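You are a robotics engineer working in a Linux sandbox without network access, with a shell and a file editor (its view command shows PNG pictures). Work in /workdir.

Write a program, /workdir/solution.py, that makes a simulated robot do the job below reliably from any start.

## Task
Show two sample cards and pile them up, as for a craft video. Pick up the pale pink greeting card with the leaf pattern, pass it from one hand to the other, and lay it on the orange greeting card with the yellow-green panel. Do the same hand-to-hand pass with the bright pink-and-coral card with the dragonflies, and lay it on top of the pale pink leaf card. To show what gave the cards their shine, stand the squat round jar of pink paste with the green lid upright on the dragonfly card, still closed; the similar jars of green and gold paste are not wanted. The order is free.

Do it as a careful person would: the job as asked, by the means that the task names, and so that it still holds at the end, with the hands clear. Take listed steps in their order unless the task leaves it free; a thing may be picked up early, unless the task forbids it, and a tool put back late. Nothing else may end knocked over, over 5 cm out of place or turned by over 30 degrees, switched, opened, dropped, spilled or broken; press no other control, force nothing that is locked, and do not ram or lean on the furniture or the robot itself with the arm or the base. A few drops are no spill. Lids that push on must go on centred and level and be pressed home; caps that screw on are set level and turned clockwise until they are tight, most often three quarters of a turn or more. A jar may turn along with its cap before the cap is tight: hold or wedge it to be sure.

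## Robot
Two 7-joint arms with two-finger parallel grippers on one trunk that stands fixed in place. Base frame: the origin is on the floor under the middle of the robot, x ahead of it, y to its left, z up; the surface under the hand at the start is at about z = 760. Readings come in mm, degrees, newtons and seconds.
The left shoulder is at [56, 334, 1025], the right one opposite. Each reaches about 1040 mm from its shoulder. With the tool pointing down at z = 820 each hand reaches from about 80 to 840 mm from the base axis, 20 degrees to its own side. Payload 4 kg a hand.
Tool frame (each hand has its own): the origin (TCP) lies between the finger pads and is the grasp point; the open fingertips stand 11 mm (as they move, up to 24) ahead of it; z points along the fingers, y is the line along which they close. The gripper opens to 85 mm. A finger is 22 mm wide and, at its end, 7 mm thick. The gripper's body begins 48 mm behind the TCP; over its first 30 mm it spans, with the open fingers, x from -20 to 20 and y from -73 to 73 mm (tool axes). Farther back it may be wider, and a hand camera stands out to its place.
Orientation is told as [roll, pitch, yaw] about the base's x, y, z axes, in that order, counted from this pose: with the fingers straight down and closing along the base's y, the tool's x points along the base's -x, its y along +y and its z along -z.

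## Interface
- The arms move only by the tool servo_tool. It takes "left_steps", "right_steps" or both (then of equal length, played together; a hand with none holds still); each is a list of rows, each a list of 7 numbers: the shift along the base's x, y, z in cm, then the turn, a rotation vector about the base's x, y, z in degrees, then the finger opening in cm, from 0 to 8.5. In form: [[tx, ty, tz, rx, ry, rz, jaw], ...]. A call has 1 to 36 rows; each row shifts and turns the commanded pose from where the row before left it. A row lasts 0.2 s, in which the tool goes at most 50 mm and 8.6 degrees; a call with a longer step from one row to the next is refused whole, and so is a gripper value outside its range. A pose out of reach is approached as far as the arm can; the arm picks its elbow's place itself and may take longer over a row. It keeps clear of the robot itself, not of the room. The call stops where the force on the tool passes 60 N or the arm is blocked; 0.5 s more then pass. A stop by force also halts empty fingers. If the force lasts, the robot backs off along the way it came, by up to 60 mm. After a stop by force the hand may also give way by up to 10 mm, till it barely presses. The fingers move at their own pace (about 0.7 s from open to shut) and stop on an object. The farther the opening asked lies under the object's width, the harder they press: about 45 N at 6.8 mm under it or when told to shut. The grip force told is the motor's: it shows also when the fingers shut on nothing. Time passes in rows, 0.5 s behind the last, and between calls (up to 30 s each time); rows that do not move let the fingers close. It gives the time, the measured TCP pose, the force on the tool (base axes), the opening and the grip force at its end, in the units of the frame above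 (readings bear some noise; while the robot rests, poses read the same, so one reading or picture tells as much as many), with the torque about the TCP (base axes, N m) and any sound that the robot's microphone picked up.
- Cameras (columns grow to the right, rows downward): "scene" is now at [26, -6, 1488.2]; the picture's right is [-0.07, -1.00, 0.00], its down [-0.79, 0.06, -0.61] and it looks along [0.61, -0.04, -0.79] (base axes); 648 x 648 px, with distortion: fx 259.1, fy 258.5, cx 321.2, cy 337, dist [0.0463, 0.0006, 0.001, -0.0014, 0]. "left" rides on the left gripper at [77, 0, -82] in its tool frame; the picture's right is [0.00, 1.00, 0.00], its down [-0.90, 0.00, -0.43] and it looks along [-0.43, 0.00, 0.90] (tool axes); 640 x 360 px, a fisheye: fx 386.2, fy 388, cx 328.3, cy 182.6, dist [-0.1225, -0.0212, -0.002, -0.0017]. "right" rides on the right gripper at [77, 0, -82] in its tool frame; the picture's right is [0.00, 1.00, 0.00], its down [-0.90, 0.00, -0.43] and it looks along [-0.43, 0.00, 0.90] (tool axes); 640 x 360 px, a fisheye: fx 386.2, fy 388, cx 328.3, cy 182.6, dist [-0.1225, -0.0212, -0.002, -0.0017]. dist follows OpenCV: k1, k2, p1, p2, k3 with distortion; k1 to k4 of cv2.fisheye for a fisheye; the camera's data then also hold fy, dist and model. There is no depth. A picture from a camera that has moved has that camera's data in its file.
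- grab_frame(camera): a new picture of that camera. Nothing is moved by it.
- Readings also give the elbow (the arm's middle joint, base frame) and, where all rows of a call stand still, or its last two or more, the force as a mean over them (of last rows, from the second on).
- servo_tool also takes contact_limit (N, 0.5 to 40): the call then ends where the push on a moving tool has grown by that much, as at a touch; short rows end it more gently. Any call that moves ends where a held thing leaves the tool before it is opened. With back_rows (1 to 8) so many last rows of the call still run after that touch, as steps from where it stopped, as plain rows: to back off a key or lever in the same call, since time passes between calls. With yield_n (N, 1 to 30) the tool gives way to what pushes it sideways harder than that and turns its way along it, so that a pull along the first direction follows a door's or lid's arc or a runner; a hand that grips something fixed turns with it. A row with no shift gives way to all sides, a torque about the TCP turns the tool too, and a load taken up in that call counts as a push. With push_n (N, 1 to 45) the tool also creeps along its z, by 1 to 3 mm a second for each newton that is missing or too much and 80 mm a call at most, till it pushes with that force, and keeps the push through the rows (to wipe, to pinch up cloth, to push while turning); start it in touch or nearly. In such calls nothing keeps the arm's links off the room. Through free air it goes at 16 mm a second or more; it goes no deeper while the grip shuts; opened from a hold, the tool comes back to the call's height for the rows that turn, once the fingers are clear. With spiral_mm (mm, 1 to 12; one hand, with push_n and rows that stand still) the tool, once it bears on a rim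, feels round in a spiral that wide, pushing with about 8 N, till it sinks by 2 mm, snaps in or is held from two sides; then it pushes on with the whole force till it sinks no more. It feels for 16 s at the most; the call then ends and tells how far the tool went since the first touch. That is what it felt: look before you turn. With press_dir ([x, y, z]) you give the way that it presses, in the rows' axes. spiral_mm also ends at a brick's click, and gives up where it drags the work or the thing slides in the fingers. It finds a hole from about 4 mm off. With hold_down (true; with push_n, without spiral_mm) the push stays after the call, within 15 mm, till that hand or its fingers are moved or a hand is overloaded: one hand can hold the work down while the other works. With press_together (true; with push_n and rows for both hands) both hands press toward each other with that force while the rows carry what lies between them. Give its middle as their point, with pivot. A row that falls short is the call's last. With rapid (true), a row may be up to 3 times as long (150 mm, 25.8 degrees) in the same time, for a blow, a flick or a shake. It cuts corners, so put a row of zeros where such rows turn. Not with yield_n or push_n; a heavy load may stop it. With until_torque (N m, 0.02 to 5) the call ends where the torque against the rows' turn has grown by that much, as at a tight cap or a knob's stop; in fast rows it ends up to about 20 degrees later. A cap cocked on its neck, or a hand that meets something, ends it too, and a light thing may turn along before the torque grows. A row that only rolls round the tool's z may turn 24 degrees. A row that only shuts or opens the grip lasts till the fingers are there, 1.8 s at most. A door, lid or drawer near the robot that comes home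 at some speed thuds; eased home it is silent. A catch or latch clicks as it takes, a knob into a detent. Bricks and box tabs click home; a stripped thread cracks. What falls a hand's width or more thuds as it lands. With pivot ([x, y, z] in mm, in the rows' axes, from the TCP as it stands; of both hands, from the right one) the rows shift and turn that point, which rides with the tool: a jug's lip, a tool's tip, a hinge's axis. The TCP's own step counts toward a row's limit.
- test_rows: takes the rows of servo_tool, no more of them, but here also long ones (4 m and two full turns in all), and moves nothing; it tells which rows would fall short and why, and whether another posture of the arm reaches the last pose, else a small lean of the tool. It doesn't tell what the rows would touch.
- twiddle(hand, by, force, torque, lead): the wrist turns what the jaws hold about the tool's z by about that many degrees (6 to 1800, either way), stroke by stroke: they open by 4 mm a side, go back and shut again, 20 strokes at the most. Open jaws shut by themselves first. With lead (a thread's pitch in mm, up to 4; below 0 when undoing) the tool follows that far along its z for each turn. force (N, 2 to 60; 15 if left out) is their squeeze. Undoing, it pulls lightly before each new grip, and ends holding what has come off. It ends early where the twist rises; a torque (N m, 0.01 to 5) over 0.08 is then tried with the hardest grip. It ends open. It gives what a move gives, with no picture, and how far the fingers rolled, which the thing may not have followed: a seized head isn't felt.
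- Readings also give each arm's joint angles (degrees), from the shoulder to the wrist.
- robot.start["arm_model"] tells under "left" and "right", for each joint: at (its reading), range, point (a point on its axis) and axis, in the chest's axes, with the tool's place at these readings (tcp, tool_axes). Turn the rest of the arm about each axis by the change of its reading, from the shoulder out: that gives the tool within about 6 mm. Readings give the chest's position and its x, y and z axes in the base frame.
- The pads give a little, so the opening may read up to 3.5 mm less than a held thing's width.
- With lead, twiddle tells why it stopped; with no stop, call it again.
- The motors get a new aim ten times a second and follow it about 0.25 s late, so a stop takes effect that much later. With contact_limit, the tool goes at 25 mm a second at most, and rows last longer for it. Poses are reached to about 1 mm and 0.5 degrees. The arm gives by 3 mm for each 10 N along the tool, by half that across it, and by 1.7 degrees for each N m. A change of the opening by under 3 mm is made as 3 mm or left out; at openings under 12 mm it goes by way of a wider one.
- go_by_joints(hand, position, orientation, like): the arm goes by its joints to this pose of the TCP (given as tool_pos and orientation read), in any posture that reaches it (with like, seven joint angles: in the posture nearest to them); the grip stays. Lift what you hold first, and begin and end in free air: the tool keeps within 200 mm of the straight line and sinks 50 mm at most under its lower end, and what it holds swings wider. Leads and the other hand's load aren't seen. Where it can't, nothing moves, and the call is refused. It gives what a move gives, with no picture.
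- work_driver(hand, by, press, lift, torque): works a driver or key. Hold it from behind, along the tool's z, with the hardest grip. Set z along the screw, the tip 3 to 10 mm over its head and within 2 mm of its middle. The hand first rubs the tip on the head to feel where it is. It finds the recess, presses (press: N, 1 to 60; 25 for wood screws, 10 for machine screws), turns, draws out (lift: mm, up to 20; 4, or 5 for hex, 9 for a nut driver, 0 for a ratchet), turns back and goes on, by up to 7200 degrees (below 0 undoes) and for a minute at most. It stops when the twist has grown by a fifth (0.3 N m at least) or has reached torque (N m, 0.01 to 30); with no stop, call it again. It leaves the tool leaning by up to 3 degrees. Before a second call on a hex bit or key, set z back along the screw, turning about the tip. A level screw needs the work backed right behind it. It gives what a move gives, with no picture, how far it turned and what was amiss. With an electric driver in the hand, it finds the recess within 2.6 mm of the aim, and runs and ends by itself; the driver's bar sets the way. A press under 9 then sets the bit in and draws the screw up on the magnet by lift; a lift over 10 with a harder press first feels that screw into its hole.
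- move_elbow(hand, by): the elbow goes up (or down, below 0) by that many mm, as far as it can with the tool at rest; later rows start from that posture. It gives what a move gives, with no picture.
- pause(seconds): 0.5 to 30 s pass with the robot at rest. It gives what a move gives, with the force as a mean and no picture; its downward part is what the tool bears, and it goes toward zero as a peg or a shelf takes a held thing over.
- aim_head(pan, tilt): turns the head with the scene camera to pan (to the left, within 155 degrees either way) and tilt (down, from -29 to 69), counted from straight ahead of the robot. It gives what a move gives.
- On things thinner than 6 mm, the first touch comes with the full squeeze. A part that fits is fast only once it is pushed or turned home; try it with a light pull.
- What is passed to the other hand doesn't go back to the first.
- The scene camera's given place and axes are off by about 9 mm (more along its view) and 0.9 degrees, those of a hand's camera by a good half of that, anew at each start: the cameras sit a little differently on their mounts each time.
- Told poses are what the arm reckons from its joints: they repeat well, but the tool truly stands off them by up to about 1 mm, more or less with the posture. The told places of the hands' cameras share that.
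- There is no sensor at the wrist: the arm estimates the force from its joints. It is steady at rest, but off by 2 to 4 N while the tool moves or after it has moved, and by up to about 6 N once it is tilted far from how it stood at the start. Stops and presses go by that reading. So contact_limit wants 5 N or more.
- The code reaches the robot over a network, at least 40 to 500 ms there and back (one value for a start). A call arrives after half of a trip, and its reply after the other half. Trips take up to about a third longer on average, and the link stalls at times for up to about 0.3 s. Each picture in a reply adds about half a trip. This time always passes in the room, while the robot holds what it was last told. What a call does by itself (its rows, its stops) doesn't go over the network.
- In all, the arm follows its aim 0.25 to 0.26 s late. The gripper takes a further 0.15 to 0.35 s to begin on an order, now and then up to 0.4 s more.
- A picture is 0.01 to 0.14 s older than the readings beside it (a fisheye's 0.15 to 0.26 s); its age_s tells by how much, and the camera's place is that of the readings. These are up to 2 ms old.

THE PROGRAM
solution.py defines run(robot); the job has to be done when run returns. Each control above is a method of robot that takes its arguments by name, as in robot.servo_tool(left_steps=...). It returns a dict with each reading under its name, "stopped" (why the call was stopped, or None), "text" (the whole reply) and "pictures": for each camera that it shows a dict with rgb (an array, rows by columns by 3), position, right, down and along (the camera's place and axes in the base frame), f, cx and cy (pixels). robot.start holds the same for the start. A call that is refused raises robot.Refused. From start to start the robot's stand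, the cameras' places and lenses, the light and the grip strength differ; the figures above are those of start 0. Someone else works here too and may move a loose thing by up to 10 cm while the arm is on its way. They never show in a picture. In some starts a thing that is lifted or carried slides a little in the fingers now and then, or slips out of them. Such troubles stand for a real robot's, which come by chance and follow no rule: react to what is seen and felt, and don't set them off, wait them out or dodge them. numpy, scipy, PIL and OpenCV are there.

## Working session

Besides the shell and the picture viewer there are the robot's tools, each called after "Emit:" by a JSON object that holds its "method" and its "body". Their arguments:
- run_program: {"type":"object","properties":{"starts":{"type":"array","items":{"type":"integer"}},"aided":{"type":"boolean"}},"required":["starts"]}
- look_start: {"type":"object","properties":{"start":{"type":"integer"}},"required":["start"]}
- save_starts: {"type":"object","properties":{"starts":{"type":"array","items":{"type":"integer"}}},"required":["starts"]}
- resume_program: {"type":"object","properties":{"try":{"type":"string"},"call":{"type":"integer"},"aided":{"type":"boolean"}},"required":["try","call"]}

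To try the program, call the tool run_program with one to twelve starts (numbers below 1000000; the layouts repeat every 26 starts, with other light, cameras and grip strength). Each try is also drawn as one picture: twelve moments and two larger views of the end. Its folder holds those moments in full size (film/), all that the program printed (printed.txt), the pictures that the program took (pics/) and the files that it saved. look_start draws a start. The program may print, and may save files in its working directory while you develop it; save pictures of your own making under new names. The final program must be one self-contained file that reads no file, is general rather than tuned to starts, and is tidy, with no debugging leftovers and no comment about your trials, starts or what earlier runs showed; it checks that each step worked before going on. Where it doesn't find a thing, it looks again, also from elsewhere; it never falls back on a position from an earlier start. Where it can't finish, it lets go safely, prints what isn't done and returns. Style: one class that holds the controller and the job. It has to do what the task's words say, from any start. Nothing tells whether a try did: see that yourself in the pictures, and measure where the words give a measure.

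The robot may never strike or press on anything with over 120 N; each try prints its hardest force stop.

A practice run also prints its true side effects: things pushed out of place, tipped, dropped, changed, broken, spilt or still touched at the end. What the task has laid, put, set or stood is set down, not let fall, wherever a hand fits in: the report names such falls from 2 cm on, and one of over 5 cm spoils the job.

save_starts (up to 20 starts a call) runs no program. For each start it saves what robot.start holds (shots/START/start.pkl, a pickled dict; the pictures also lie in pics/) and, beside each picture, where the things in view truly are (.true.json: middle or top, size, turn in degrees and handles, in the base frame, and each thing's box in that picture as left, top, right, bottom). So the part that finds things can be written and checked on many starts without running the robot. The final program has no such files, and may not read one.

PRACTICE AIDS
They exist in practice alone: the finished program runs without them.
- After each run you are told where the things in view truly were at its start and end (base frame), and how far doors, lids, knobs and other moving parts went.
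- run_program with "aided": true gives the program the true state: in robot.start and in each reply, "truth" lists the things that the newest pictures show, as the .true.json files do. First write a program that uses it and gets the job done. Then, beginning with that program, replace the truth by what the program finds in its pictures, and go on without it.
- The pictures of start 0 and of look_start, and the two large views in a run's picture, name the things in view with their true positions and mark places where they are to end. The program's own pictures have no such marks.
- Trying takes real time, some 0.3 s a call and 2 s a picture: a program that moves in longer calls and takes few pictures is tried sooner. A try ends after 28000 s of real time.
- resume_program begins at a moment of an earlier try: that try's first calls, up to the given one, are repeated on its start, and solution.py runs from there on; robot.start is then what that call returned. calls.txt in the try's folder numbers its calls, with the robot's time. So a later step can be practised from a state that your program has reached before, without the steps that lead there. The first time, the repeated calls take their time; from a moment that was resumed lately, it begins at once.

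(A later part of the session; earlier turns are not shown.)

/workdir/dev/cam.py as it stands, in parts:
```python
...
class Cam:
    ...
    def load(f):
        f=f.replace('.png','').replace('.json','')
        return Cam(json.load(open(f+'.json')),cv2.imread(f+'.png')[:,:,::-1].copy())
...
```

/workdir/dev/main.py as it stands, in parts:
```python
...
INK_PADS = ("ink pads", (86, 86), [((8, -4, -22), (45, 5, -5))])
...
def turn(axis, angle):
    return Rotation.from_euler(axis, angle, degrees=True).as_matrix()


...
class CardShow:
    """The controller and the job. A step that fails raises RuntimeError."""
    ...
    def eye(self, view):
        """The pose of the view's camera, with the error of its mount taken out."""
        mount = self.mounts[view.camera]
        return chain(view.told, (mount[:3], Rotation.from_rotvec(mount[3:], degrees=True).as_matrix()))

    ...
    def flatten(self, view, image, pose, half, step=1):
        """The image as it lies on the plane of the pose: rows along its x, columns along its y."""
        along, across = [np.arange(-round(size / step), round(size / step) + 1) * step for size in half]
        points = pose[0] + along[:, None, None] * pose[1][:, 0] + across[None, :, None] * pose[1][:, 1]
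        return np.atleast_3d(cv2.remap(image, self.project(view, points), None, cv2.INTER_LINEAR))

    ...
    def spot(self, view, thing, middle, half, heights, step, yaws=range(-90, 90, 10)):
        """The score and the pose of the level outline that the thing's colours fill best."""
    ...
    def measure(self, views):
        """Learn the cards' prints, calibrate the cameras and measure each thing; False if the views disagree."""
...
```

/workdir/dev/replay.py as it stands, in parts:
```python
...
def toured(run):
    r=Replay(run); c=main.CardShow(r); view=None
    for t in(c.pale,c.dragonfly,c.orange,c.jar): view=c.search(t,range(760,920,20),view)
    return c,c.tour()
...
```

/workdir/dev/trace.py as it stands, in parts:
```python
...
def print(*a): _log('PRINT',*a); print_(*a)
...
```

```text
truly, at the start (base frame, mm): pale pink greeting card middle [500.0, -50.0, 857.0], turned -90.0 degrees; orange greeting card middle [777.0, 112.0, 767.0], turned -111.0 degrees; dragonfly greeting card middle [533.0, 182.0, 847.0], turned -90.0 degrees; pink mousse jar middle [907.0, -9.0, 784.0], turned -88.0 degrees; dragonfly greeting card front middle [533.0, 182.0, 849.0], turned to -0.0 degrees (shut 0.0, open 178.0); wooden card rack middle [530.0, 200.0, 803.0], turned -90.0 degrees; pale pink greeting card front middle [500.0, -50.0, 859.0], turned to -0.0 degrees (shut 0.0, open 178.0); gift box middle [530.0, -50.0, 808.0], turned -90.0 degrees; yellow blending tool middle [660.0, -155.0, 796.0], turned -90.0 degrees; orange card flap middle [735.0, 125.0, 768.0], turned to -0.0 degrees (shut 0.0, open 178.0); wooden stamp middle [635.0, -255.0, 772.0], turned -82.0 degrees; glass craft mat middle [795.0, 197.0, 763.0], turned -90.0 degrees; pink blending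 tool middle [730.0, -155.0, 796.0], turned -90.0 degrees; pink dye pad lid middle [689.0, -7.0, 778.0], turned -66.0 degrees; coral dye pad lid middle [706.0, -44.0, 778.0], turned -66.0 degrees; wooden stamp middle [700.0, -240.0, 772.0], turned -96.0 degrees
truly, at the end (base frame, mm): pale pink greeting card middle [784.0, 124.0, 769.0], turned -108.0 degrees; orange greeting card middle [777.0, 112.0, 767.0], turned -111.0 degrees; dragonfly greeting card middle [783.0, 119.0, 772.0], turned -110.0 degrees; pink mousse jar middle [782.0, 119.0, 792.0], turned -88.0 degrees; wooden stamp middle [635.0, -255.0, 772.0], turned -82.0 degrees; wooden card rack middle [530.0, 200.0, 803.0], turned -90.0 degrees; pink mousse lid middle [783.0, 119.0, 808.0], turned -88.0 degrees; orange card flap middle [735.0, 125.0, 768.0], turned to -0.0 degrees (shut 0.0, open 178.0); yellow blending tool middle [660.0, -155.0, 796.0], turned -90.0 degrees; wooden stamp middle [700.0, -240.0, 772.0], turned -96.0 degrees; dragonfly greeting card front middle [783.0, 119.0, 773.0], turned to -0.0 degrees (shut 0.0, open 178.0); pale pink greeting card front middle [784.0, 124.0, 771.0], turned to -0.0 degrees (shut 0.0, open 178.0); glass craft mat middle [795.0, 197.0, 763.0], turned -90.0 degrees; cream card panel middle [695.0, -385.0, 760.0], turned -87.0 degrees; gift box middle [530.0, -50.0, 809.0], turned -90.0 degrees; pink blending tool middle [730.0, -155.0, 796.0], turned -90.0 degrees
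truly, parts that move: dragonfly greeting card front turns from 0 (shut) to 178 (open) degrees: -0 at the start, -0 to -0 on the way, -0 at the end; pale pink greeting card front turns from 0 (shut) to 178 (open) degrees: -0 at the start, -0 to -0 on the way, -0 at the end; orange card flap turns from 0 (shut) to 178 (open) degrees: -0 at the start, -0 to -0 on the way, -0 at the end; leaf folder flap turns from 0 (shut) to 178 (open) degrees: -0 at the start, -0 to -0 on the way, -0 at the end; punch lever turns from 0 (shut) to 15 (open) degrees: -0 at the start, -0 to -0 on the way, -0 at the end; flower folder flap turns from 0 (shut) to 178 (open) degrees: -0 at the start, -0 to -0 on the way, -0 at the end
Done: both cards are passed and piled up, and the jar stands on top.

start 111: the program ran to its end; ended at 161 s after 91 calls; force stops 0; side effects: none; picture: runs/020_start111/film.png
truly, at the start (base frame, mm): pale pink greeting card middle [450.0, -150.0, 857.0], turned -90.0 degrees; orange greeting card middle [727.0, 12.0, 767.0], turned -111.0 degrees; dragonfly greeting card middle [483.0, 82.0, 847.0], turned -90.0 degrees; pink mousse jar middle [857.0, -109.0, 784.0], turned -88.0 degrees; pale pink greeting card front middle [450.0, -150.0, 859.0], turned to -0.0 degrees (shut 0.0, open 178.0); dragonfly greeting card front middle [483.0, 82.0, 849.0], turned to -0.0 degrees (shut 0.0, open 178.0); gift box middle [480.0, -150.0, 808.0], turned -90.0 degrees; yellow blending tool middle [610.0, -255.0, 796.0], turned -90.0 degrees; wooden card rack middle [480.0, 100.0, 803.0], turned -90.0 degrees; coral dye pad lid middle [656.0, -144.0, 778.0], turned -66.0 degrees; pink dye pad lid middle [639.0, -107.0, 778.0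], turned -66.0 degrees; pink blending tool middle [680.0, -255.0, 796.0], turned -90.0 degrees; coral dye ink pad middle [656.0, -144.0, 773.0], turned -66.0 degrees; pink dye ink pad middle [639.0, -107.0, 773.0], turned -66.0 degrees; wooden stamp middle [585.0, -355.0, 772.0], turned -82.0 degrees; wooden stamp middle [650.0, -340.0, 772.0], turned -96.0 degrees
truly, at the end (base frame, mm): pale pink greeting card middle [734.0, 30.0, 769.0], turned -111.0 degrees; orange greeting card middle [727.0, 12.0, 767.0], turned -111.0 degrees; dragonfly greeting card middle [739.0, 21.0, 772.0], turned -109.0 degrees; pink mousse jar middle [738.0, 20.0, 792.0], turned -88.0 degrees; pink blending tool middle [680.0, -255.0, 796.0], turned -90.0 degrees; yellow blending tool middle [610.0, -255.0, 796.0], turned -90.0 degrees; coral dye pad lid middle [656.0, -144.0, 778.0], turned -66.0 degrees; yellow pigment pad lid middle [769.0, -118.0, 815.0], turned -119.0 degrees; white blending tool middle [750.0, -252.0, 796.0], turned -90.0 degrees; pink dye pad lid middle [639.0, -107.0, 778.0], turned -66.0 degrees; yellow pigment ink pad middle [769.0, -118.0, 809.0], turned -119.0 degrees; pink dye ink pad middle [639.0, -107.0, 773.0], turned -66.0 degrees; red pigment pad lid middle [770.0, -116.0, 797.0], turned -114.0 degrees; red pigment ink pad middle [770.0, -116.0, 791.0], turned -114.0 degrees; green pigment pad lid middle [768.0, -113.0, 779.0], turned -112.0 degrees; wooden stamp middle [650.0, -340.0, 772.0], turned -96.0 degrees
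truly, parts that move: pale pink greeting card front turns from 0 (shut) to 178 (open) degrees: -0 at the start, -0 to -0 on the way, -0 at the end; dragonfly greeting card front turns from 0 (shut) to 178 (open) degrees: -0 at the start, -0 to -0 on the way, -0 at the end; leaf folder flap turns from 0 (shut) to 178 (open) degrees: -0 at the start, -0 to -0 on the way, -0 at the end; orange card flap turns from 0 (shut) to 178 (open) degrees: -0 at the start, -0 to -0 on the way, -0 at the end; punch lever turns from 0 (shut) to 15 (open) degrees: -0 at the start, -0 to -0 on the way, -0 at the end; flower folder flap turns from 0 (shut) to 178 (open) degrees: -0 at the start, -0 to -0 on the way, -0 at the end
Done: both cards are passed and piled up, and the jar stands on top.
```

```bash
cd /workdir; python3 dev/summ.py 020 | cut -c1-220; echo; sed -n '/== lay pale/,$p' runs/020_start107/log.txt | sed 's/ q\[[^]]*\]//g' | cut -c1-170; grep -E "spot ink|calibrate" runs/020_start107/log.txt
```

```text
020_start100 rms 0.52 F 3 marg [128, 50, 136, 7, 61, 14, 1]  | p:0,0,0,1n15 p:0,-2,-1,-1n13 p:2,-2,0,1n17 d:0,-1,0,1n10 p:-1,1,0,2n18 d:-1,2,-1,-1n10 d:1,-8,0,1n11
020_start101 rms 0.53 F 5 marg [133, 51, 119, 7, 63, 19, 10]  | p:-1,3,0,0n16 p:0,-3,-2,0n18 p:2,-2,0,2n20 d:-1,0,0,0n10 p:-1,1,0,2n20 d:-2,1,0,0n10 d:1,-6,0,1n12
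020_start102 rms 0.46 F 7 marg [135, 50, 125, 7, 62, 16, 5]  | p:0,0,0,0n17 p:0,-1,-1,0n14 p:2,-1,0,2n20 d:0,0,0,1n12 p:-1,-1,0,2n20 d:-2,0,0,-1n12 d:2,-6,0,-1n13
020_start103 rms 0.54 F 7 marg [128, 51, 130, 7, 60, 14, -1]  | p:0,0,0,0n15 p:1,0,0,0n16 p:1,-2,0,2n20 d:0,-1,0,0n12 p:0,-2,0,2n20 d:-2,0,0,0n11 d:1,-7,0,0n13
020_start104 rms 0.54 F 4 marg [133, 46, 139, 11, 63, 15, 1]  | p:0,0,0,0n15 p:-1,-1,-1,0n15 p:1,-2,0,1n19 d:0,0,0,1n14 p:0,0,0,2n17 d:0,0,0,-1n13 d:0,-7,0,0n13
      #79 test left hand would fall short: row 2, 3, 4 (row 2: joint 4 at its end (1 is at the shoulder); short by 25.0 mm and 0.0 degrees; another posture of the ar
020_start105 rms 0.57 F 6 marg [124, 50, 94, 10, 62, 14, 1]  | p:-1,2,0,0n14 p:0,-4,-2,0n14 p:2,-1,0,2n19 d:-2,-3,0,0n10 p:-1,0,0,2n19 d:-1,2,-2,0n10 d:1,-6,0,0n13
020_start106 rms 0.47 F 8 marg [132, 50, 122, 6, 63, 15, 5]  | p:-1,2,0,1n15 p:0,-2,-2,0n16 p:2,-2,0,1n19 d:0,-1,0,-1n14 p:-1,0,0,2n19 d:-2,0,0,0n13 d:1,-8,0,1n15
020_start107 rms 0.65 F 6 marg [129, 50, 103, -1, 65, 8, 10]  | p:-2,5,0,0n15 p:0,-4,-3,0n15 p:1,-3,0,2n18 d:-2,-2,0,0n10 p:0,2,0,2n18 d:0,5,-3,0n9 d:None d:None d:None d:None d:None d:None
      #83 servo 134.0 L[752,257,937] g32.8 F2  NOTE left hand out of reach, approached as far as the arm can: row 1 (row 1: the arm is stretched; short by 4.0 mm and 1.0 degrees)
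      #84 servo 135.0 L[753,257,936] g32.8 F2  NOTE left hand out of reach, approached as far as the arm can: row 1 (row 1: joint 4 at its end (1 is at the shoulder); short by 21.0 mm and 7.0 degrees)
      #87 servo 138.4 L[752,262,942] g32.8 F2  NOTE left hand out of reach, approached as far as the arm can: row 1 (row 1: joint 4 at its end (1 is at the shoulder); short by 9.0 mm and 0.0 degrees)
      #88 servo 139.4 L[751,267,949] g32.8 F3  NOTE left hand out of reach, approached as far as the arm can: row 1 (row 1: joint 4 at its end (1 is at the shoulder); short by 8.0 mm and 0.0 degrees)
      #89 servo 140.4 L[750,269,957] g32.8 F2  NOTE left hand out of reach, approached as far as the arm can: row 1 (row 1: joint 4 at its end (1 is at the shoulder); short by 10.0 mm and 0.0 degrees)
      PRINT Stopped: the dragonfly card is not to be seen. Not done: pass the dragonfly card and lay it on the pale pink card; stand the jar of pink paste on the dragonfly card.
020_start108 rms 1.21 F 7 marg [125, 50, 107, 10, 62, 14, -1]  | p:0,2,0,0n15 p:1,-4,-2,0n15 p:2,-3,0,2n17 d:-1,-3,0,1n11 p:-2,0,0,2n17 d:-2,3,-2,0n10 d:2,-6,0,0n12
020_start109 rms 0.53 F 6 marg [130, 50, 116, 7, 62, 15, 2]  | p:-1,2,0,0n13 p:0,-2,-1,0n14 p:1,-2,0,2n17 d:0,0,0,0n10 p:-1,0,0,2n17 d:0,0,0,-1n9 d:1,-7,0,1n10
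020_start110 rms 0.47 F 8 marg [133, 45, 137, 11, 61, 15, 1]  | p:0,-1,0,0n16 p:-1,0,-1,0n15 p:1,-2,0,1n20 d:0,-2,0,0n10 p:2,-1,0,2n20 d:1,1,-1,0n10 d:-1,-4,0,-1n12
      #79 test left hand would fall short: row 2, 3, 4 (row 2: joint 4 at its end (1 is at the shoulder); short by 29.0 mm and 0.0 degrees; another posture of the ar
020_start111 rms 0.68 F 8 marg [129, 50, 115, 10, 61, 15, 2]  | p:0,2,0,0n14 p:-1,-3,-2,0n14 p:2,0,0,1n20 d:0,0,0,0n11 p:0,-3,0,2n19 d:-2,1,0,0n13 d:2,-7,0,0n13

== lay pale pink card orange card
#39 servo 66.8 L[705,266,927] g2.5 F4 
#40 servo 69.4 R[705,-29,975] g33.6 F2 
#41 pic right
    match orange card () guess (778.3 115.2 767.4 y-20.0) -> (777.7 113.8 767.4 y-20.5) n17
#42 test every row is in reach
#43 servo 72.3 L[762,185,855] g2.5 F3 
#44 pic right
    match pale pink card () guess (782.6 127.2 823.3 y-20.4) -> (783.0 122.7 820.4 y-20.3) n15
== put_down pale pink card
#45 servo 74.2 L[755,171,843] g2.5 F3 
#46 servo 75.9 L[755,171,843] g33.6 F3 
#47 servo 77.9 L[756,173,807] g33.6 F2 
#48 servo 79.7 L[765,193,810] g33.6 F5 
#49 servo 82.3 L[540,280,990] g33.6 F2 
#50 pic right
    match pale pink card () guess (777.7 113.8 770.0 y-20.5) -> (778.3 111.0 770.0 y-18.6) n18
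#51 servo 85.8 R[541,-279,989] g33.6 F3 
== pick_up dragonfly card left
#52 servo 88.5 L[420,332,847] g33.6 F4 R[503,38,1005] g33.6 F1 
#53 pic right
    match dragonfly card () guess (532.9 183.5 848.4 y0.0) -> (533.4 183.6 848.4 y0.2) n11
#54 servo 90.9 L[448,236,847] g33.6 F3 
#55 pic right
    match dragonfly card () guess (533.4 183.6 848.4 y0.2) -> (533.1 183.7 848.4 y0.3) n11
#56 servo 93.0 L[448,236,848] g2.8 F3 
== hand_over dragonfly card pale pink card
#57 servo 95.5 L[449,236,887] g2.8 F2 R[592,-156,1066] g33.6 F3 
#58 servo 98.7 L[540,60,949] g2.8 F3 
#59 pic right
    match dragonfly card () guess (620.0 0.9 950.6 y-4.8) -> (618.5 -0.9 950.6 y-4.4) n10
#60 servo 101.4 R[573,-143,949] g33.6 F4 
#61 servo 103.3 R[594,-60,949] g33.6 F5 
#62 servo 105.2 R[594,-60,950] g2.8 F4 
#63 servo 107.0 L[540,60,949] g32.8 F3 
#64 servo 109.8 L[592,156,1066] g32.8 F1 
== lay dragonfly card pale pink card
#65 servo 111.2 R[674,-34,930] g2.8 F3 
#66 servo 113.0 L[706,255,976] g32.8 F2 
#67 pic left
    match pale pink card () guess (778.3 111.0 770.0 y-18.6) -> (778.1 112.5 770.0 y-17.0) n18
#68 test every row is in reach
#69 servo 115.9 R[741,57,861] g2.8 F3 
#70 pic left
    match dragonfly card () guess (774.4 99.7 827.0 y-17.0) -> (774.4 104.5 823.8 y-17.2) n9
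== put_down dragonfly card
#71 servo 117.6 R[746,72,850] g2.8 F3 
#72 servo 119.4 R[746,71,850] g32.8 F3 
#73 servo 121.5 R[745,67,809] g32.8 F2 
#74 servo 123.1 R[740,49,812] g32.8 F1 
#75 servo 126.3 R[540,-280,989] g32.8 F2 
#76 pic left
    match dragonfly card () guess (778.1 112.5 772.6 y-17.0) -> None
    match dragonfly card (120, 40) guess (778.1 112.5 772.6 y-17.0) -> None
#77 aim_h 128.6 
#78 pic scene
    spot dragonfly card 0.71 (801.2 97.6 772.6 y-10.0)
#79 servo 130.3 L[737,254,936] g32.8 F1 
#80 pic left
    match dragonfly card () guess (801.2 97.6 772.6 y-17.0) -> None
    match dragonfly card (120, 40) guess (801.2 97.6 772.6 y-17.0) -> None
#81 aim_h 132.5 
#82 pic scene
    spot dragonfly card 0.71 (801.3 97.6 772.6 y-10.0)
#83 servo 134.0 L[752,257,937] g32.8 F2  NOTE left hand out of reach, approached as far as the arm can: row 1 (row 1: the arm is stretched; short by 4.0 mm and 1.0 degree
#84 servo 135.0 L[753,257,936] g32.8 F2  NOTE left hand out of reach, approached as far as the arm can: row 1 (row 1: joint 4 at its end (1 is at the shoulder); short by 
#85 pic left
    match dragonfly card () guess (801.3 97.6 772.6 y-17.0) -> None
    match dragonfly card (120, 40) guess (801.3 97.6 772.6 y-17.0) -> None
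== let_go
#86 servo 137.4 L[753,257,936] g32.8 F2 
#87 servo 138.4 L[752,262,942] g32.8 F2  NOTE left hand out of reach, approached as far as the arm can: row 1 (row 1: joint 4 at its end (1 is at the shoulder); short by 
#88 servo 139.4 L[751,267,949] g32.8 F3  NOTE left hand out of reach, approached as far as the arm can: row 1 (row 1: joint 4 at its end (1 is at the shoulder); short by 
#89 servo 140.4 L[750,269,957] g32.8 F2  NOTE left hand out of reach, approached as far as the arm can: row 1 (row 1: joint 4 at its end (1 is at the shoulder); short by 
#90 servo 141.6 R[540,-280,989] g32.8 F5 
#91 servo 144.2 R[529,-345,1094] g32.8 F4 
PRINT Stopped: the dragonfly card is not to be seen. Not done: pass the dragonfly card and lay it on the pale pink card; stand the jar of pink paste on the dragonfly card
    calibrate [857.6 848.8 767.6] rms 0.74 [ 0.7  0.7  5.1 -0.1 -0.3  0.2] [-1.7 -3.3 -5.2  0.  -0.1 -0.1]
    calibrate [857.5 848.4 767.4] rms 0.65 [ 0.7  0.5  5.3 -0.1 -0.2  0.2] [-1.7 -3.2 -5.1  0.1 -0.1 -0.1]
    spot ink pads 0.16 (825.7 -8.2 799.8 y0.0)
    spot ink pads 0.22 (822.8 -17.6 799.8 y0.0)
```

```bash
cd /workdir; python3 - <<'E'
import cv2,glob,numpy as np
fs=[f for f in sorted(glob.glob('runs/020_start107/pics/*.png')) if 'scene' not in f]
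print([f.split('/')[-1] for f in fs[-15:]])
fs=fs[-12:]
ims=[cv2.imread(f) for f in fs]
for f,i in zip(fs,ims): cv2.putText(i,f.split('/')[-1],(5,20),0,.6,(0,255,255),2)
cv2.imwrite('tmp/f107.png',np.vstack([np.hstack(ims[i:i+3]) for i in (0,3,6,9)]))
E
```

```text
['028_right.png', '032_left.png', '034_left.png', '039_left.png', '050_right.png', '054_right.png', '061_right.png', '065_right.png', '068_right.png', '073_right.png', '083_left.png', '086_left.png', '094_left.png', '098_left.png', '103_left.png']
```

View /workdir/tmp/f107.png

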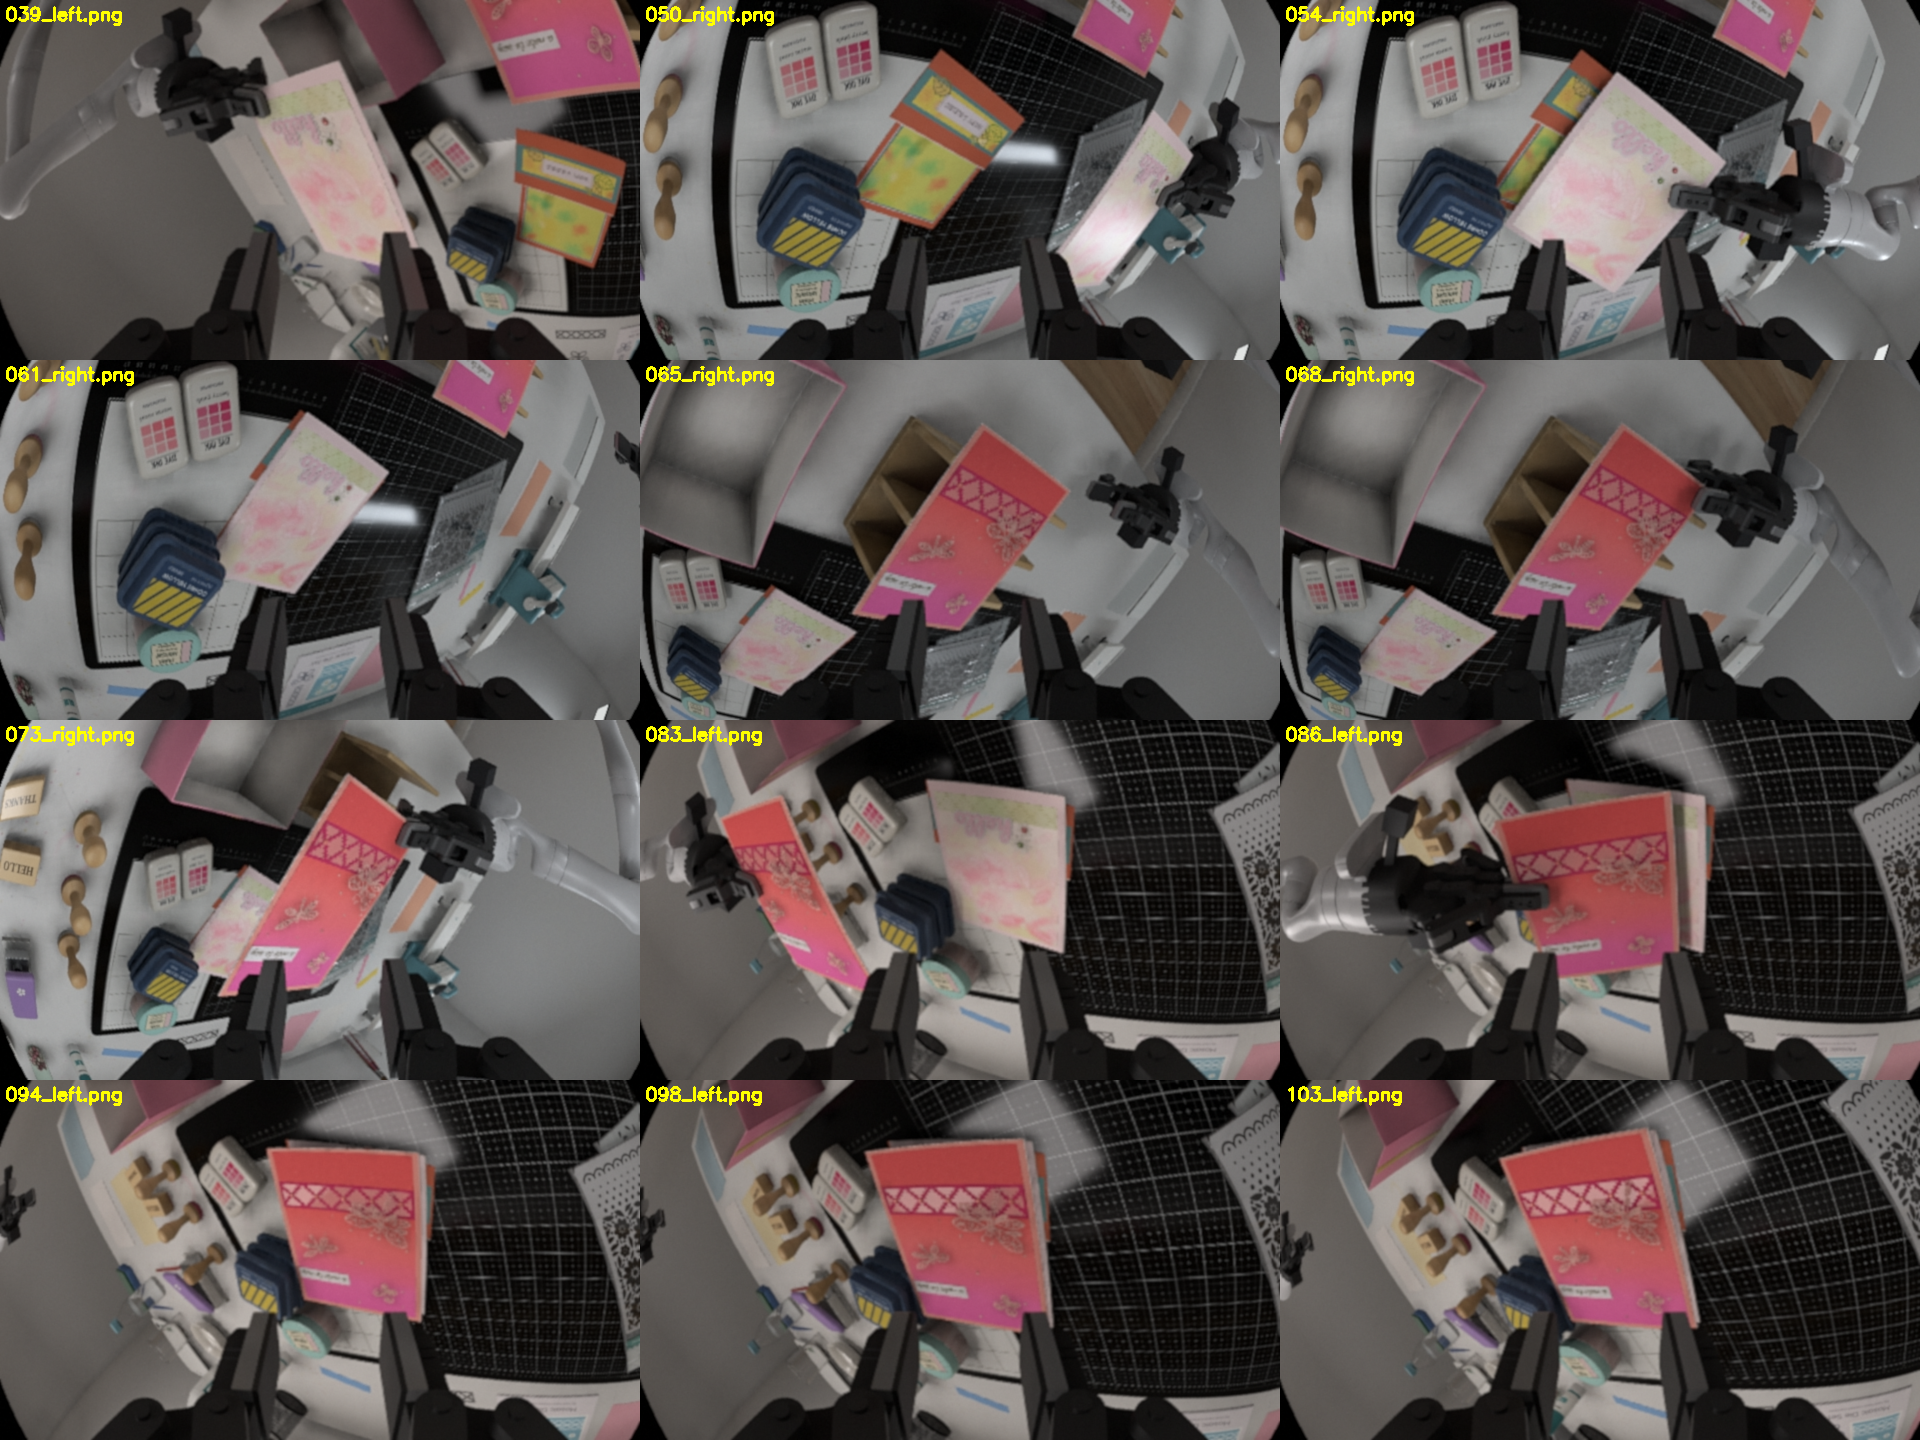

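```bash
cd /workdir; for f in runs/01[6-9]*/log.txt runs/02*/log.txt; do echo $(echo $f | cut -d/ -f2) $(grep "spot ink" $f | sed 's/spot ink pads//'); done; echo; cat dev/replay.py; cat runs/020_start107/pics/020_left.json | head -40; ls runs/020_start107/pics | grep png | head -22 | tr '\n' ' '
```

```text
016_start4 0.35 (769.7 -123.5 801.4 y0.0)
016_start54 0.34 (773.0 -73.1 798.4 y0.0)
016_start6 0.35 (810.7 -5.5 801.2 y0.0)
017_start0 0.25 (825.5 -26.7 800.0 y0.0) 0.38 (820.2 -16.3 800.0 y0.0)
017_start54 0.25 (773.4 -75.6 799.9 y0.0) 0.44 (769.8 -65.0 799.9 y0.0)
017_start6 0.35 (826.4 -28.1 800.7 y0.0) 0.39 (820.3 -15.5 800.7 y0.0)
017_start7 0.14 (771.7 -105.1 801.2 y0.0) 0.41 (769.3 -116.2 801.2 y0.0)
018_start7 0.14 (774.1 -104.2 801.7 y0.0) 0.32 (775.3 -118.2 801.7 y0.0)
019_start22 0.22 (770.9 -70.9 800.9 y0.0) 0.40 (768.6 -66.2 800.9 y0.0)
019_start6 0.42 (827.9 -27.6 800.7 y0.0) 0.45 (821.1 -15.8 800.7 y0.0)
019_start7 0.15 (778.0 -128.4 801.5 y0.0) 0.40 (769.6 -116.4 801.5 y0.0)
020_start100 0.25 (774.3 -79.5 800.3 y0.0) 0.40 (769.2 -65.4 800.3 y0.0)
020_start101 0.14 (772.6 -79.5 799.8 y0.0) 0.43 (771.5 -67.5 799.8 y0.0)
020_start102 0.16 (774.0 -81.3 800.4 y0.0) 0.30 (775.4 -67.8 800.4 y0.0)
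020_start103 0.18 (774.4 -77.4 800.1 y0.0) 0.41 (769.1 -65.2 800.1 y0.0)
020_start104 0.40 (821.9 -15.2 800.6 y0.0) 0.20 (829.5 -28.9 800.6 y0.0)
020_start105 0.31 (775.2 -129.1 798.7 y0.0) 0.32 (773.1 -117.6 798.7 y0.0)
020_start106 0.44 (770.6 -67.4 801.2 y0.0) 0.41 (774.4 -80.7 801.2 y0.0)
020_start107 0.16 (825.7 -8.2 799.8 y0.0) 0.22 (822.8 -17.6 799.8 y0.0)
020_start108 0.28 (775.1 -131.9 800.3 y0.0) 0.40 (769.7 -116.2 800.3 y0.0)
020_start109 0.29 (774.2 -76.3 800.4 y0.0) 0.41 (769.8 -65.3 800.4 y0.0)
020_start110 0.19 (824.6 -12.2 800.7 y0.0) 0.29 (817.2 -18.6 800.7 y0.0)
020_start111 0.14 (777.9 -127.8 799.4 y0.0) 0.38 (770.9 -116.0 799.4 y0.0)

import glob,json,numpy as np,sys,importlib
from PIL import Image
sys.path.insert(0,'/workdir/dev')
import main
from mock import Mock
class Replay(Mock):
    def __init__(s,run):
        super().__init__(); s.files=[f for f in sorted(glob.glob(f'/workdir/runs/{run}/pics/*.png')) if '/000_' not in f]
    def servo_tool(s,**k): return s.read()
    def grab_frame(s,camera):
        f=s.files.pop(0); assert camera in f,(f,camera); j=json.load(open(f[:-3]+'json'))
        j['rgb']=np.array(Image.open(f).convert('RGB')); s.j=j
        if 'f' not in j: j['f']=j['fx']
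        return {'pictures':{camera:j}}
def toured(run):
    r=Replay(run); c=main.CardShow(r); view=None
    for t in(c.pale,c.dragonfly,c.orange,c.jar): view=c.search(t,range(760,920,20),view)
    return c,c.tour()
if __name__=='__main__':
    for run in sys.argv[1:]:
        c,views,best=toured(run); print(run,{k:v for k,v in c.robot.j.items() if k in('f','fy','cx','cy','dist','age_s')},c.measure(views,best),c.mounts)
        for card in(c.pale,c.dragonfly,c.orange):
            print(card.name,card.pose[0].round(1))
            ms=[c.match(v,card,card.pose,44,4) for v in views]
            print(' '.join('%s%d:'%(v.camera[0],i//2)+('-' if m is None else '%.1f,%.1f,%.1f/%d'%(*(m.pose[0]-card.pose[0])[:2],main.heading(card.pose[1].T@m.pose[1][:,0]),m.good.sum())) for i,(v,m) in enumerate(zip(views,ms))))
{"position": [851.9, 112.6, 1080.1], "right": [-0.0035, -1.0, -0.0017], "down": [-0.9682, 0.0038, -0.2501], "along": [0.2501, 0.0007, -0.9683], "f": 386.2, "cx": 328.3, "cy": 182.6, "fy": 388.0, "dist": [-0.1225, -0.0212, -0.002, -0.0017], "model": "fisheye", "age_s": 0.164}000_left.png 000_right.png 000_scene.png 003_scene.png 006_left.png 007_right.png 010_left.png 011_right.png 013_left.png 014_right.png 017_left.png 018_right.png 020_left.png 021_right.png 024_left.png 025_right.png 027_left.png 028_right.png 032_left.png 034_left.png 039_left.png 050_right.png 
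```

```bash
cd /workdir/dev; cat > t_pads0.py <<'E'
import pickle,glob,os,numpy as np,cv2,replay,main
from multiprocessing import Pool
cv2.setNumThreads(1)
def one(run):
    f=f'/workdir/tmp/sv_{run}.pkl'
    if os.path.exists(f): return
    c,views=replay.toured(run); c.measure(views)
    pickle.dump(dict(mounts=c.mounts,views=views[6:10],orange=c.orange.pose,jar=c.jar.pose),open(f,'wb'))
if __name__=='__main__':
    runs=[f.split('/')[-1] for p in('017','019','020') for f in sorted(glob.glob(f'/workdir/runs/{p}_*'))]
    with Pool(2) as p: p.map(one,runs)
E
time OMP_NUM_THREADS=1 python3 t_pads0.py; cat > t_pads1.py <<'E'
import pickle,glob,numpy as np,cv2,main
from types import SimpleNamespace as N
c=main.CardShow(N(start={}))
tiles=[]
for f in sorted(glob.glob('/workdir/tmp/sv_*.pkl')):
    d=pickle.load(open(f,'rb')); c.mounts=d['mounts']; o=d['orange'][0]; t=o+[43,-130,0]; t[2]=821
    s=[]
    for v in d['views'][2:]:
        fl=c.flatten(v,v.lab,(t,main.turn('z',-29)),(45,45)); x,y=np.abs(np.mgrid[-45:46,-45:46]); ring=(np.maximum(x,y)>29)&(np.maximum(x,y)<35)&(np.hypot(x,y)<42)
        s.append(np.percentile(fl[ring],[10,50,90],axis=0).T.round().astype(int).tolist())
    print(f[16:-4],str(s).replace(' ',''))
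    if f[16:-4] in('020_start107','020_start102','020_start110','019_start6'):
        row=[]
        for v in d['views']:
            fl=c.flatten(v,v.lab,(np.r_[o[:2],800],np.eye(3)),(250,250),1.25)[::-1,::-1]
            im=(cv2.cvtColor(np.ascontiguousarray(fl),cv2.COLOR_Lab2BGR)*255).astype(np.uint8); m=cv2.inRange(np.ascontiguousarray(fl),*main.INK_PADS[2][0])>0
            im[m]=(0,255,0); row.append(im)
        tiles.append(np.hstack(row))
cv2.imwrite('/workdir/tmp/pads.png',np.vstack(tiles))
E
python3 t_pads1.py
```

```text
017_start0 [[[2,12,48],[0,0,0],[-9,-1,2]],[[12,23,37],[-1,0,1],[-13,-1,0]]]
017_start54 [[[11,38,57],[-1,0,1],[-9,-4,3]],[[16,33,60],[-4,0,3],[-13,0,28]]]
017_start6 [[[10,35,61],[-1,0,1],[-10,-4,0]],[[13,23,55],[-1,0,1],[-12,0,13]]]
017_start7 [[[10,31,46],[-1,0,0],[-10,-1,3]],[[15,30,59],[-2,0,1],[-14,0,23]]]
019_start22 [[[8,23,53],[-1,0,1],[-9,-5,3]],[[15,26,57],[-1,0,1],[-13,-1,15]]]
019_start6 [[[12,36,68],[-1,0,1],[-10,-7,-1]],[[14,25,53],[-1,0,1],[-13,-5,4]]]
019_start7 [[[10,26,46],[-1,0,0],[-10,-1,3]],[[15,29,59],[-1,0,1],[-14,-1,21]]]
020_start100 [[[9,37,46],[-1,0,1],[-11,-5,3]],[[13,27,56],[-1,0,1],[-13,-1,18]]]
020_start101 [[[8,13,41],[-1,0,1],[-10,0,2]],[[12,26,49],[-2,0,1],[-13,-1,1]]]
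020_start102 [[[0,19,35],[-1,0,1],[-10,-1,2]],[[0,16,31],[0,0,1],[-11,0,0]]]
020_start103 [[[9,33,50],[-1,0,0],[-8,-2,3]],[[16,27,55],[-2,0,1],[-13,-1,17]]]
020_start104 [[[11,34,63],[-1,0,0],[-10,-3,4]],[[15,28,54],[-1,0,2],[-13,-1,12]]]
020_start105 [[[11,35,60],[0,0,0],[-8,-3,0]],[[13,29,61],[-6,0,1],[-13,0,33]]]
020_start106 [[[11,33,60],[-1,0,1],[-10,-6,0]],[[15,27,47],[-1,0,1],[-13,-9,0]]]
020_start107 [[[7,13,41],[0,0,0],[-9,-1,4]],[[8,16,57],[-4,0,1],[-4,0,29]]]
020_start108 [[[10,36,50],[0,0,0],[-10,-4,0]],[[13,28,58],[-2,0,4],[-13,0,22]]]
020_start109 [[[11,37,57],[-1,0,1],[-9,-3,0]],[[14,28,58],[-1,0,1],[-13,-1,20]]]
020_start110 [[[5,13,36],[0,0,0],[-9,0,2]],[[9,18,35],[-1,0,1],[-12,-1,1]]]
020_start111 [[[9,22,53],[-1,0,0],[-8,-1,3]],[[14,27,54],[-1,0,1],[-13,-1,2]]]
real	2m39.644s
user	5m2.130s
sys	0m0.739s
```

View /workdir/tmp/pads.png

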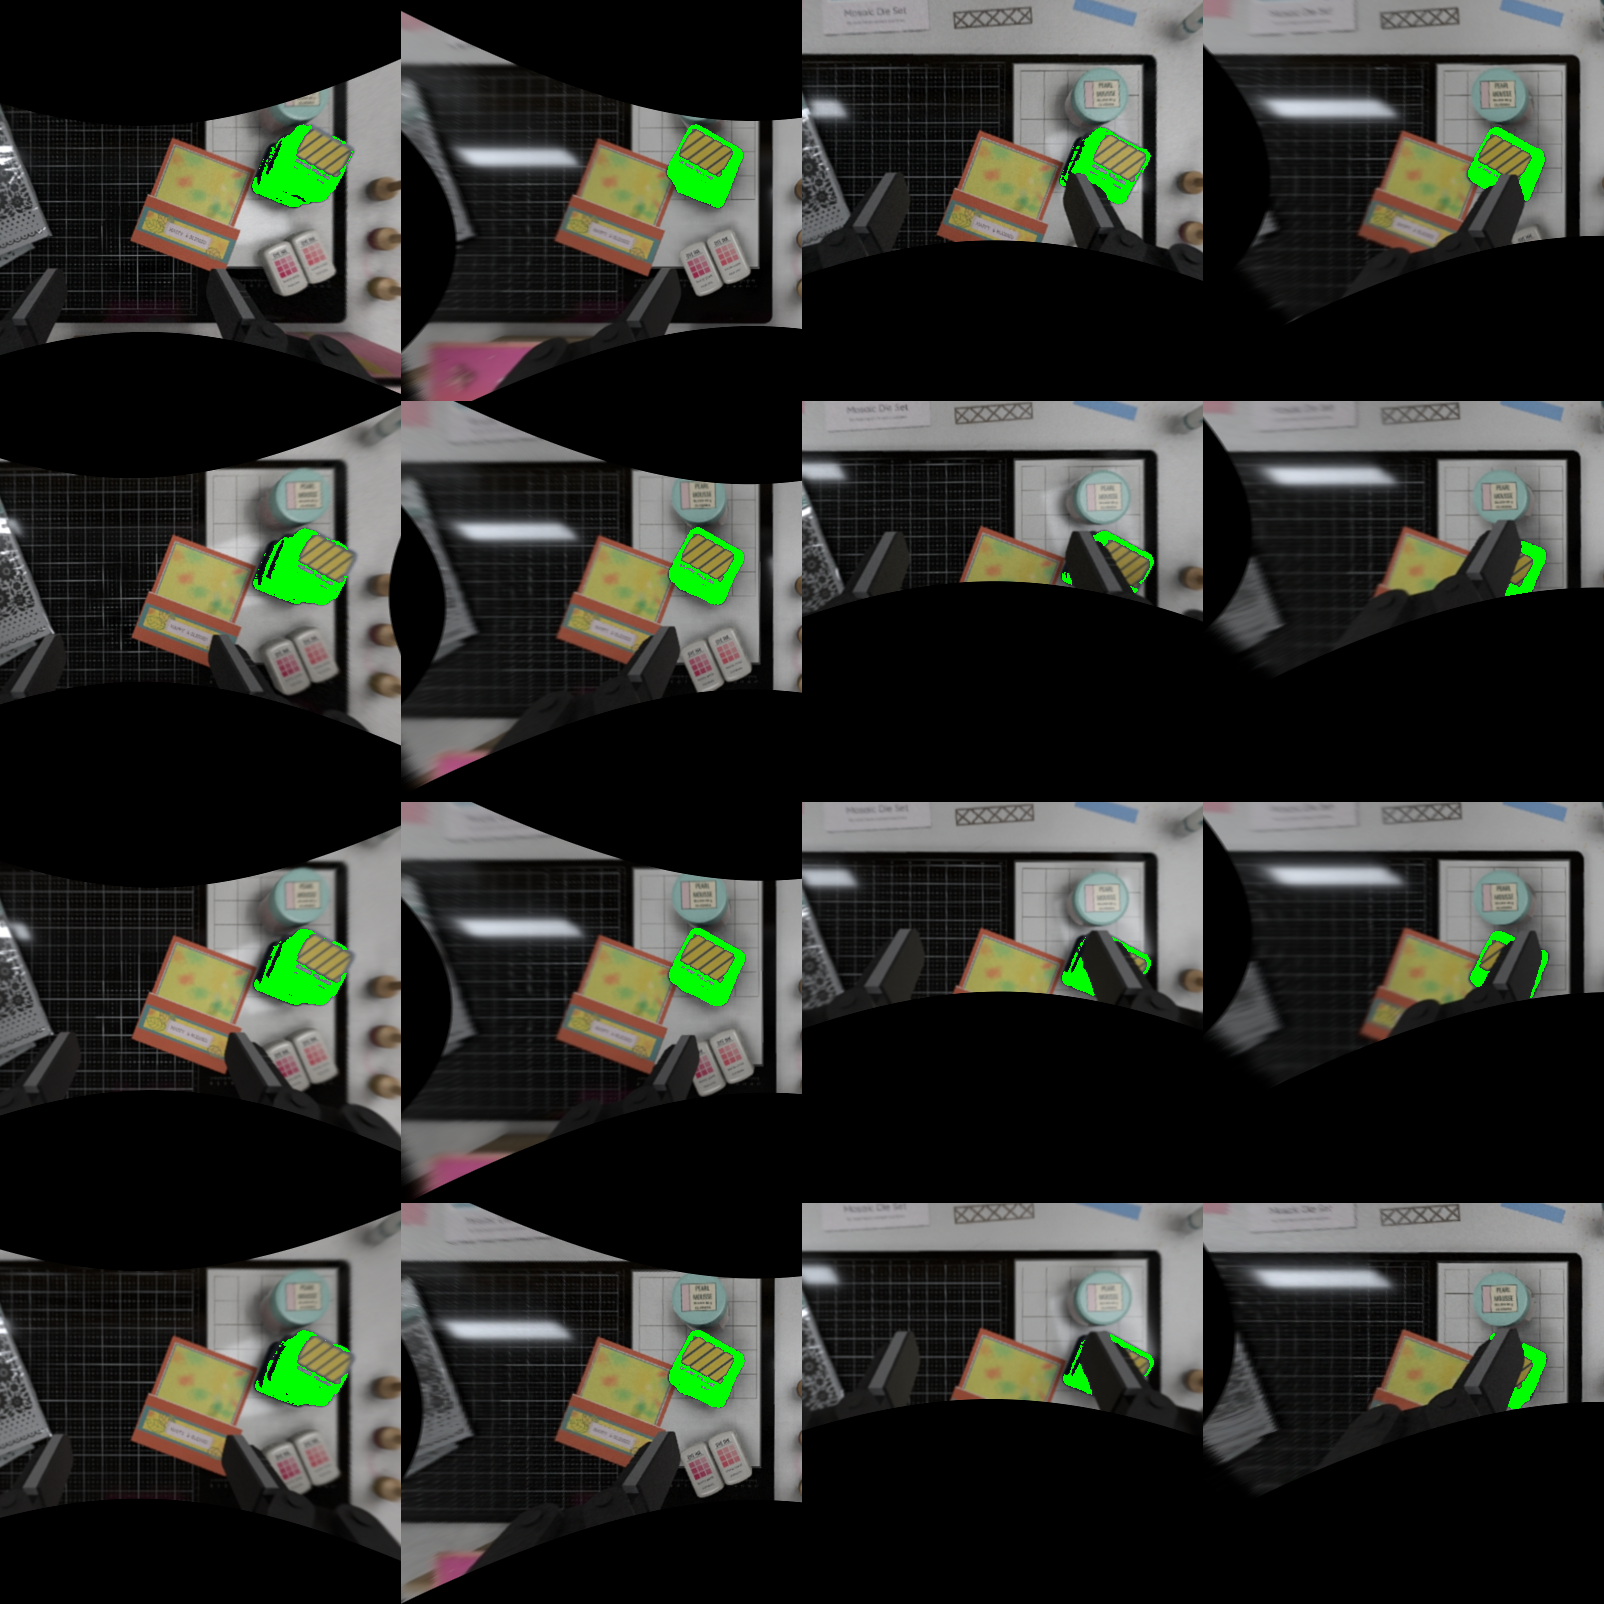

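```bash
cd /workdir/dev; cat > t_pads2.py <<'E'
import pickle,glob,numpy as np,cv2,main
from types import SimpleNamespace as N
c=main.CardShow(N(start={}))
for f in sorted(glob.glob('/workdir/tmp/sv_*.pkl')):
    d=pickle.load(open(f,'rb')); c.mounts=d['mounts']; o=d['orange'][0]; t=o+[43,-130,0]
    r=[c.spot(v,c.pads,o,(250,250),[o[2]+32],3) for v in d['views']]
    print(f[16:-4],*['%.2f(%d,%d)'%(s,*(p[0]-t)[:2].round()) for s,p in r])
E
python3 t_pads2.py; cd ..; grep -hE "17[3-6]\]" runs/020_*/log.txt | cut -c1-170 | head -14
```

```text
017_start0 0.35(-7,14) 0.55(2,0) 0.24(5,-12) 0.38(-1,-1)
017_start54 0.37(3,-8) 0.57(6,-1) 0.25(7,-12) 0.44(3,-1)
017_start6 0.34(-8,13) 0.52(1,1) 0.35(6,-11) 0.38(0,2)
017_start7 0.38(-5,8) 0.57(4,-2) 0.14(2,9) 0.41(0,-2)
019_start22 0.37(3,-10) 0.58(3,0) 0.22(3,-7) 0.40(0,1)
019_start6 0.34(-8,12) 0.51(1,1) 0.43(8,-10) 0.45(1,2)
019_start7 0.36(-5,8) 0.58(3,-2) 0.15(8,-14) 0.40(0,-2)
020_start100 0.35(3,-11) 0.55(2,-1) 0.25(5,-14) 0.40(0,0)
020_start101 0.35(1,-12) 0.58(3,-2) 0.14(1,-14) 0.43(0,-2)
020_start102 0.35(-3,10) 0.58(3,0) 0.16(4,-15) 0.30(6,-1)
020_start103 0.34(4,-15) 0.58(2,0) 0.18(4,-12) 0.42(-1,1)
020_start104 0.37(-8,9) 0.56(3,1) 0.20(11,-11) 0.40(4,3)
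020_start105 0.36(-8,5) 0.50(2,0) 0.31(4,-12) 0.32(2,0)
020_start106 0.35(-5,-6) 0.57(2,0) 0.41(4,-14) 0.44(0,0)
020_start107 0.33(-1,-8) 0.57(3,-1) 0.16(4,7) 0.22(2,-3)
020_start108 0.35(-7,13) 0.53(4,2) 0.28(7,-14) 0.40(2,2)
020_start109 0.34(4,-11) 0.56(3,0) 0.29(4,-11) 0.41(0,0)
020_start110 0.39(-1,-8) 0.59(2,0) 0.19(4,4) 0.29(-3,-2)
020_start111 0.35(2,-12) 0.58(3,-1) 0.14(8,-14) 0.38(1,-2)
#1 servo 2.1 L[480,340,1040] g85.2 F1 q[-21,18,-26,88,8,76,174] R[479,-340,1039] g85.2 F1 q[-21,18,-26,88,8,76,174] 
#1 servo 2.0 L[480,340,1040] g85.2 F1 q[-15,17,-19,88,6,76,176] R[480,-340,1040] g85.2 F1 q[-30,21,-40,88,14,77,168] 
#1 servo 2.3 L[480,340,1041] g85.1 F1 q[-25,19,-32,88,10,76,172] R[480,-341,1040] g85.1 F2 q[-21,18,-26,88,8,76,174] 
#1 servo 1.9 L[480,340,1040] g85.1 F1 q[-19,18,-24,88,7,76,174] R[480,-340,1040] g85.1 F3 q[-47,37,-81,87,37,87,146] 
#1 servo 2.2 L[480,340,1040] g85.3 F2 q[-16,17,-19,88,6,75,176] R[480,-340,1040] g85.3 F2 q[-44,30,-68,87,28,82,154] 
#1 servo 1.8 L[479,341,1040] g85.1 F1 q[-22,18,-28,88,8,76,173] R[480,-340,1040] g85.1 F1 q[-40,26,-59,87,22,79,160] 
#1 servo 2.2 L[480,340,1040] g85.1 F1 q[-20,18,-26,88,8,76,174] R[480,-341,1040] g85.1 F1 q[-20,18,-26,88,8,76,174] 
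#1 servo 1.8 L[480,341,1040] g85.3 F2 q[-23,18,-29,88,9,76,173] R[480,-339,1040] g85.3 F3 q[-40,26,-59,88,23,79,159] 
```

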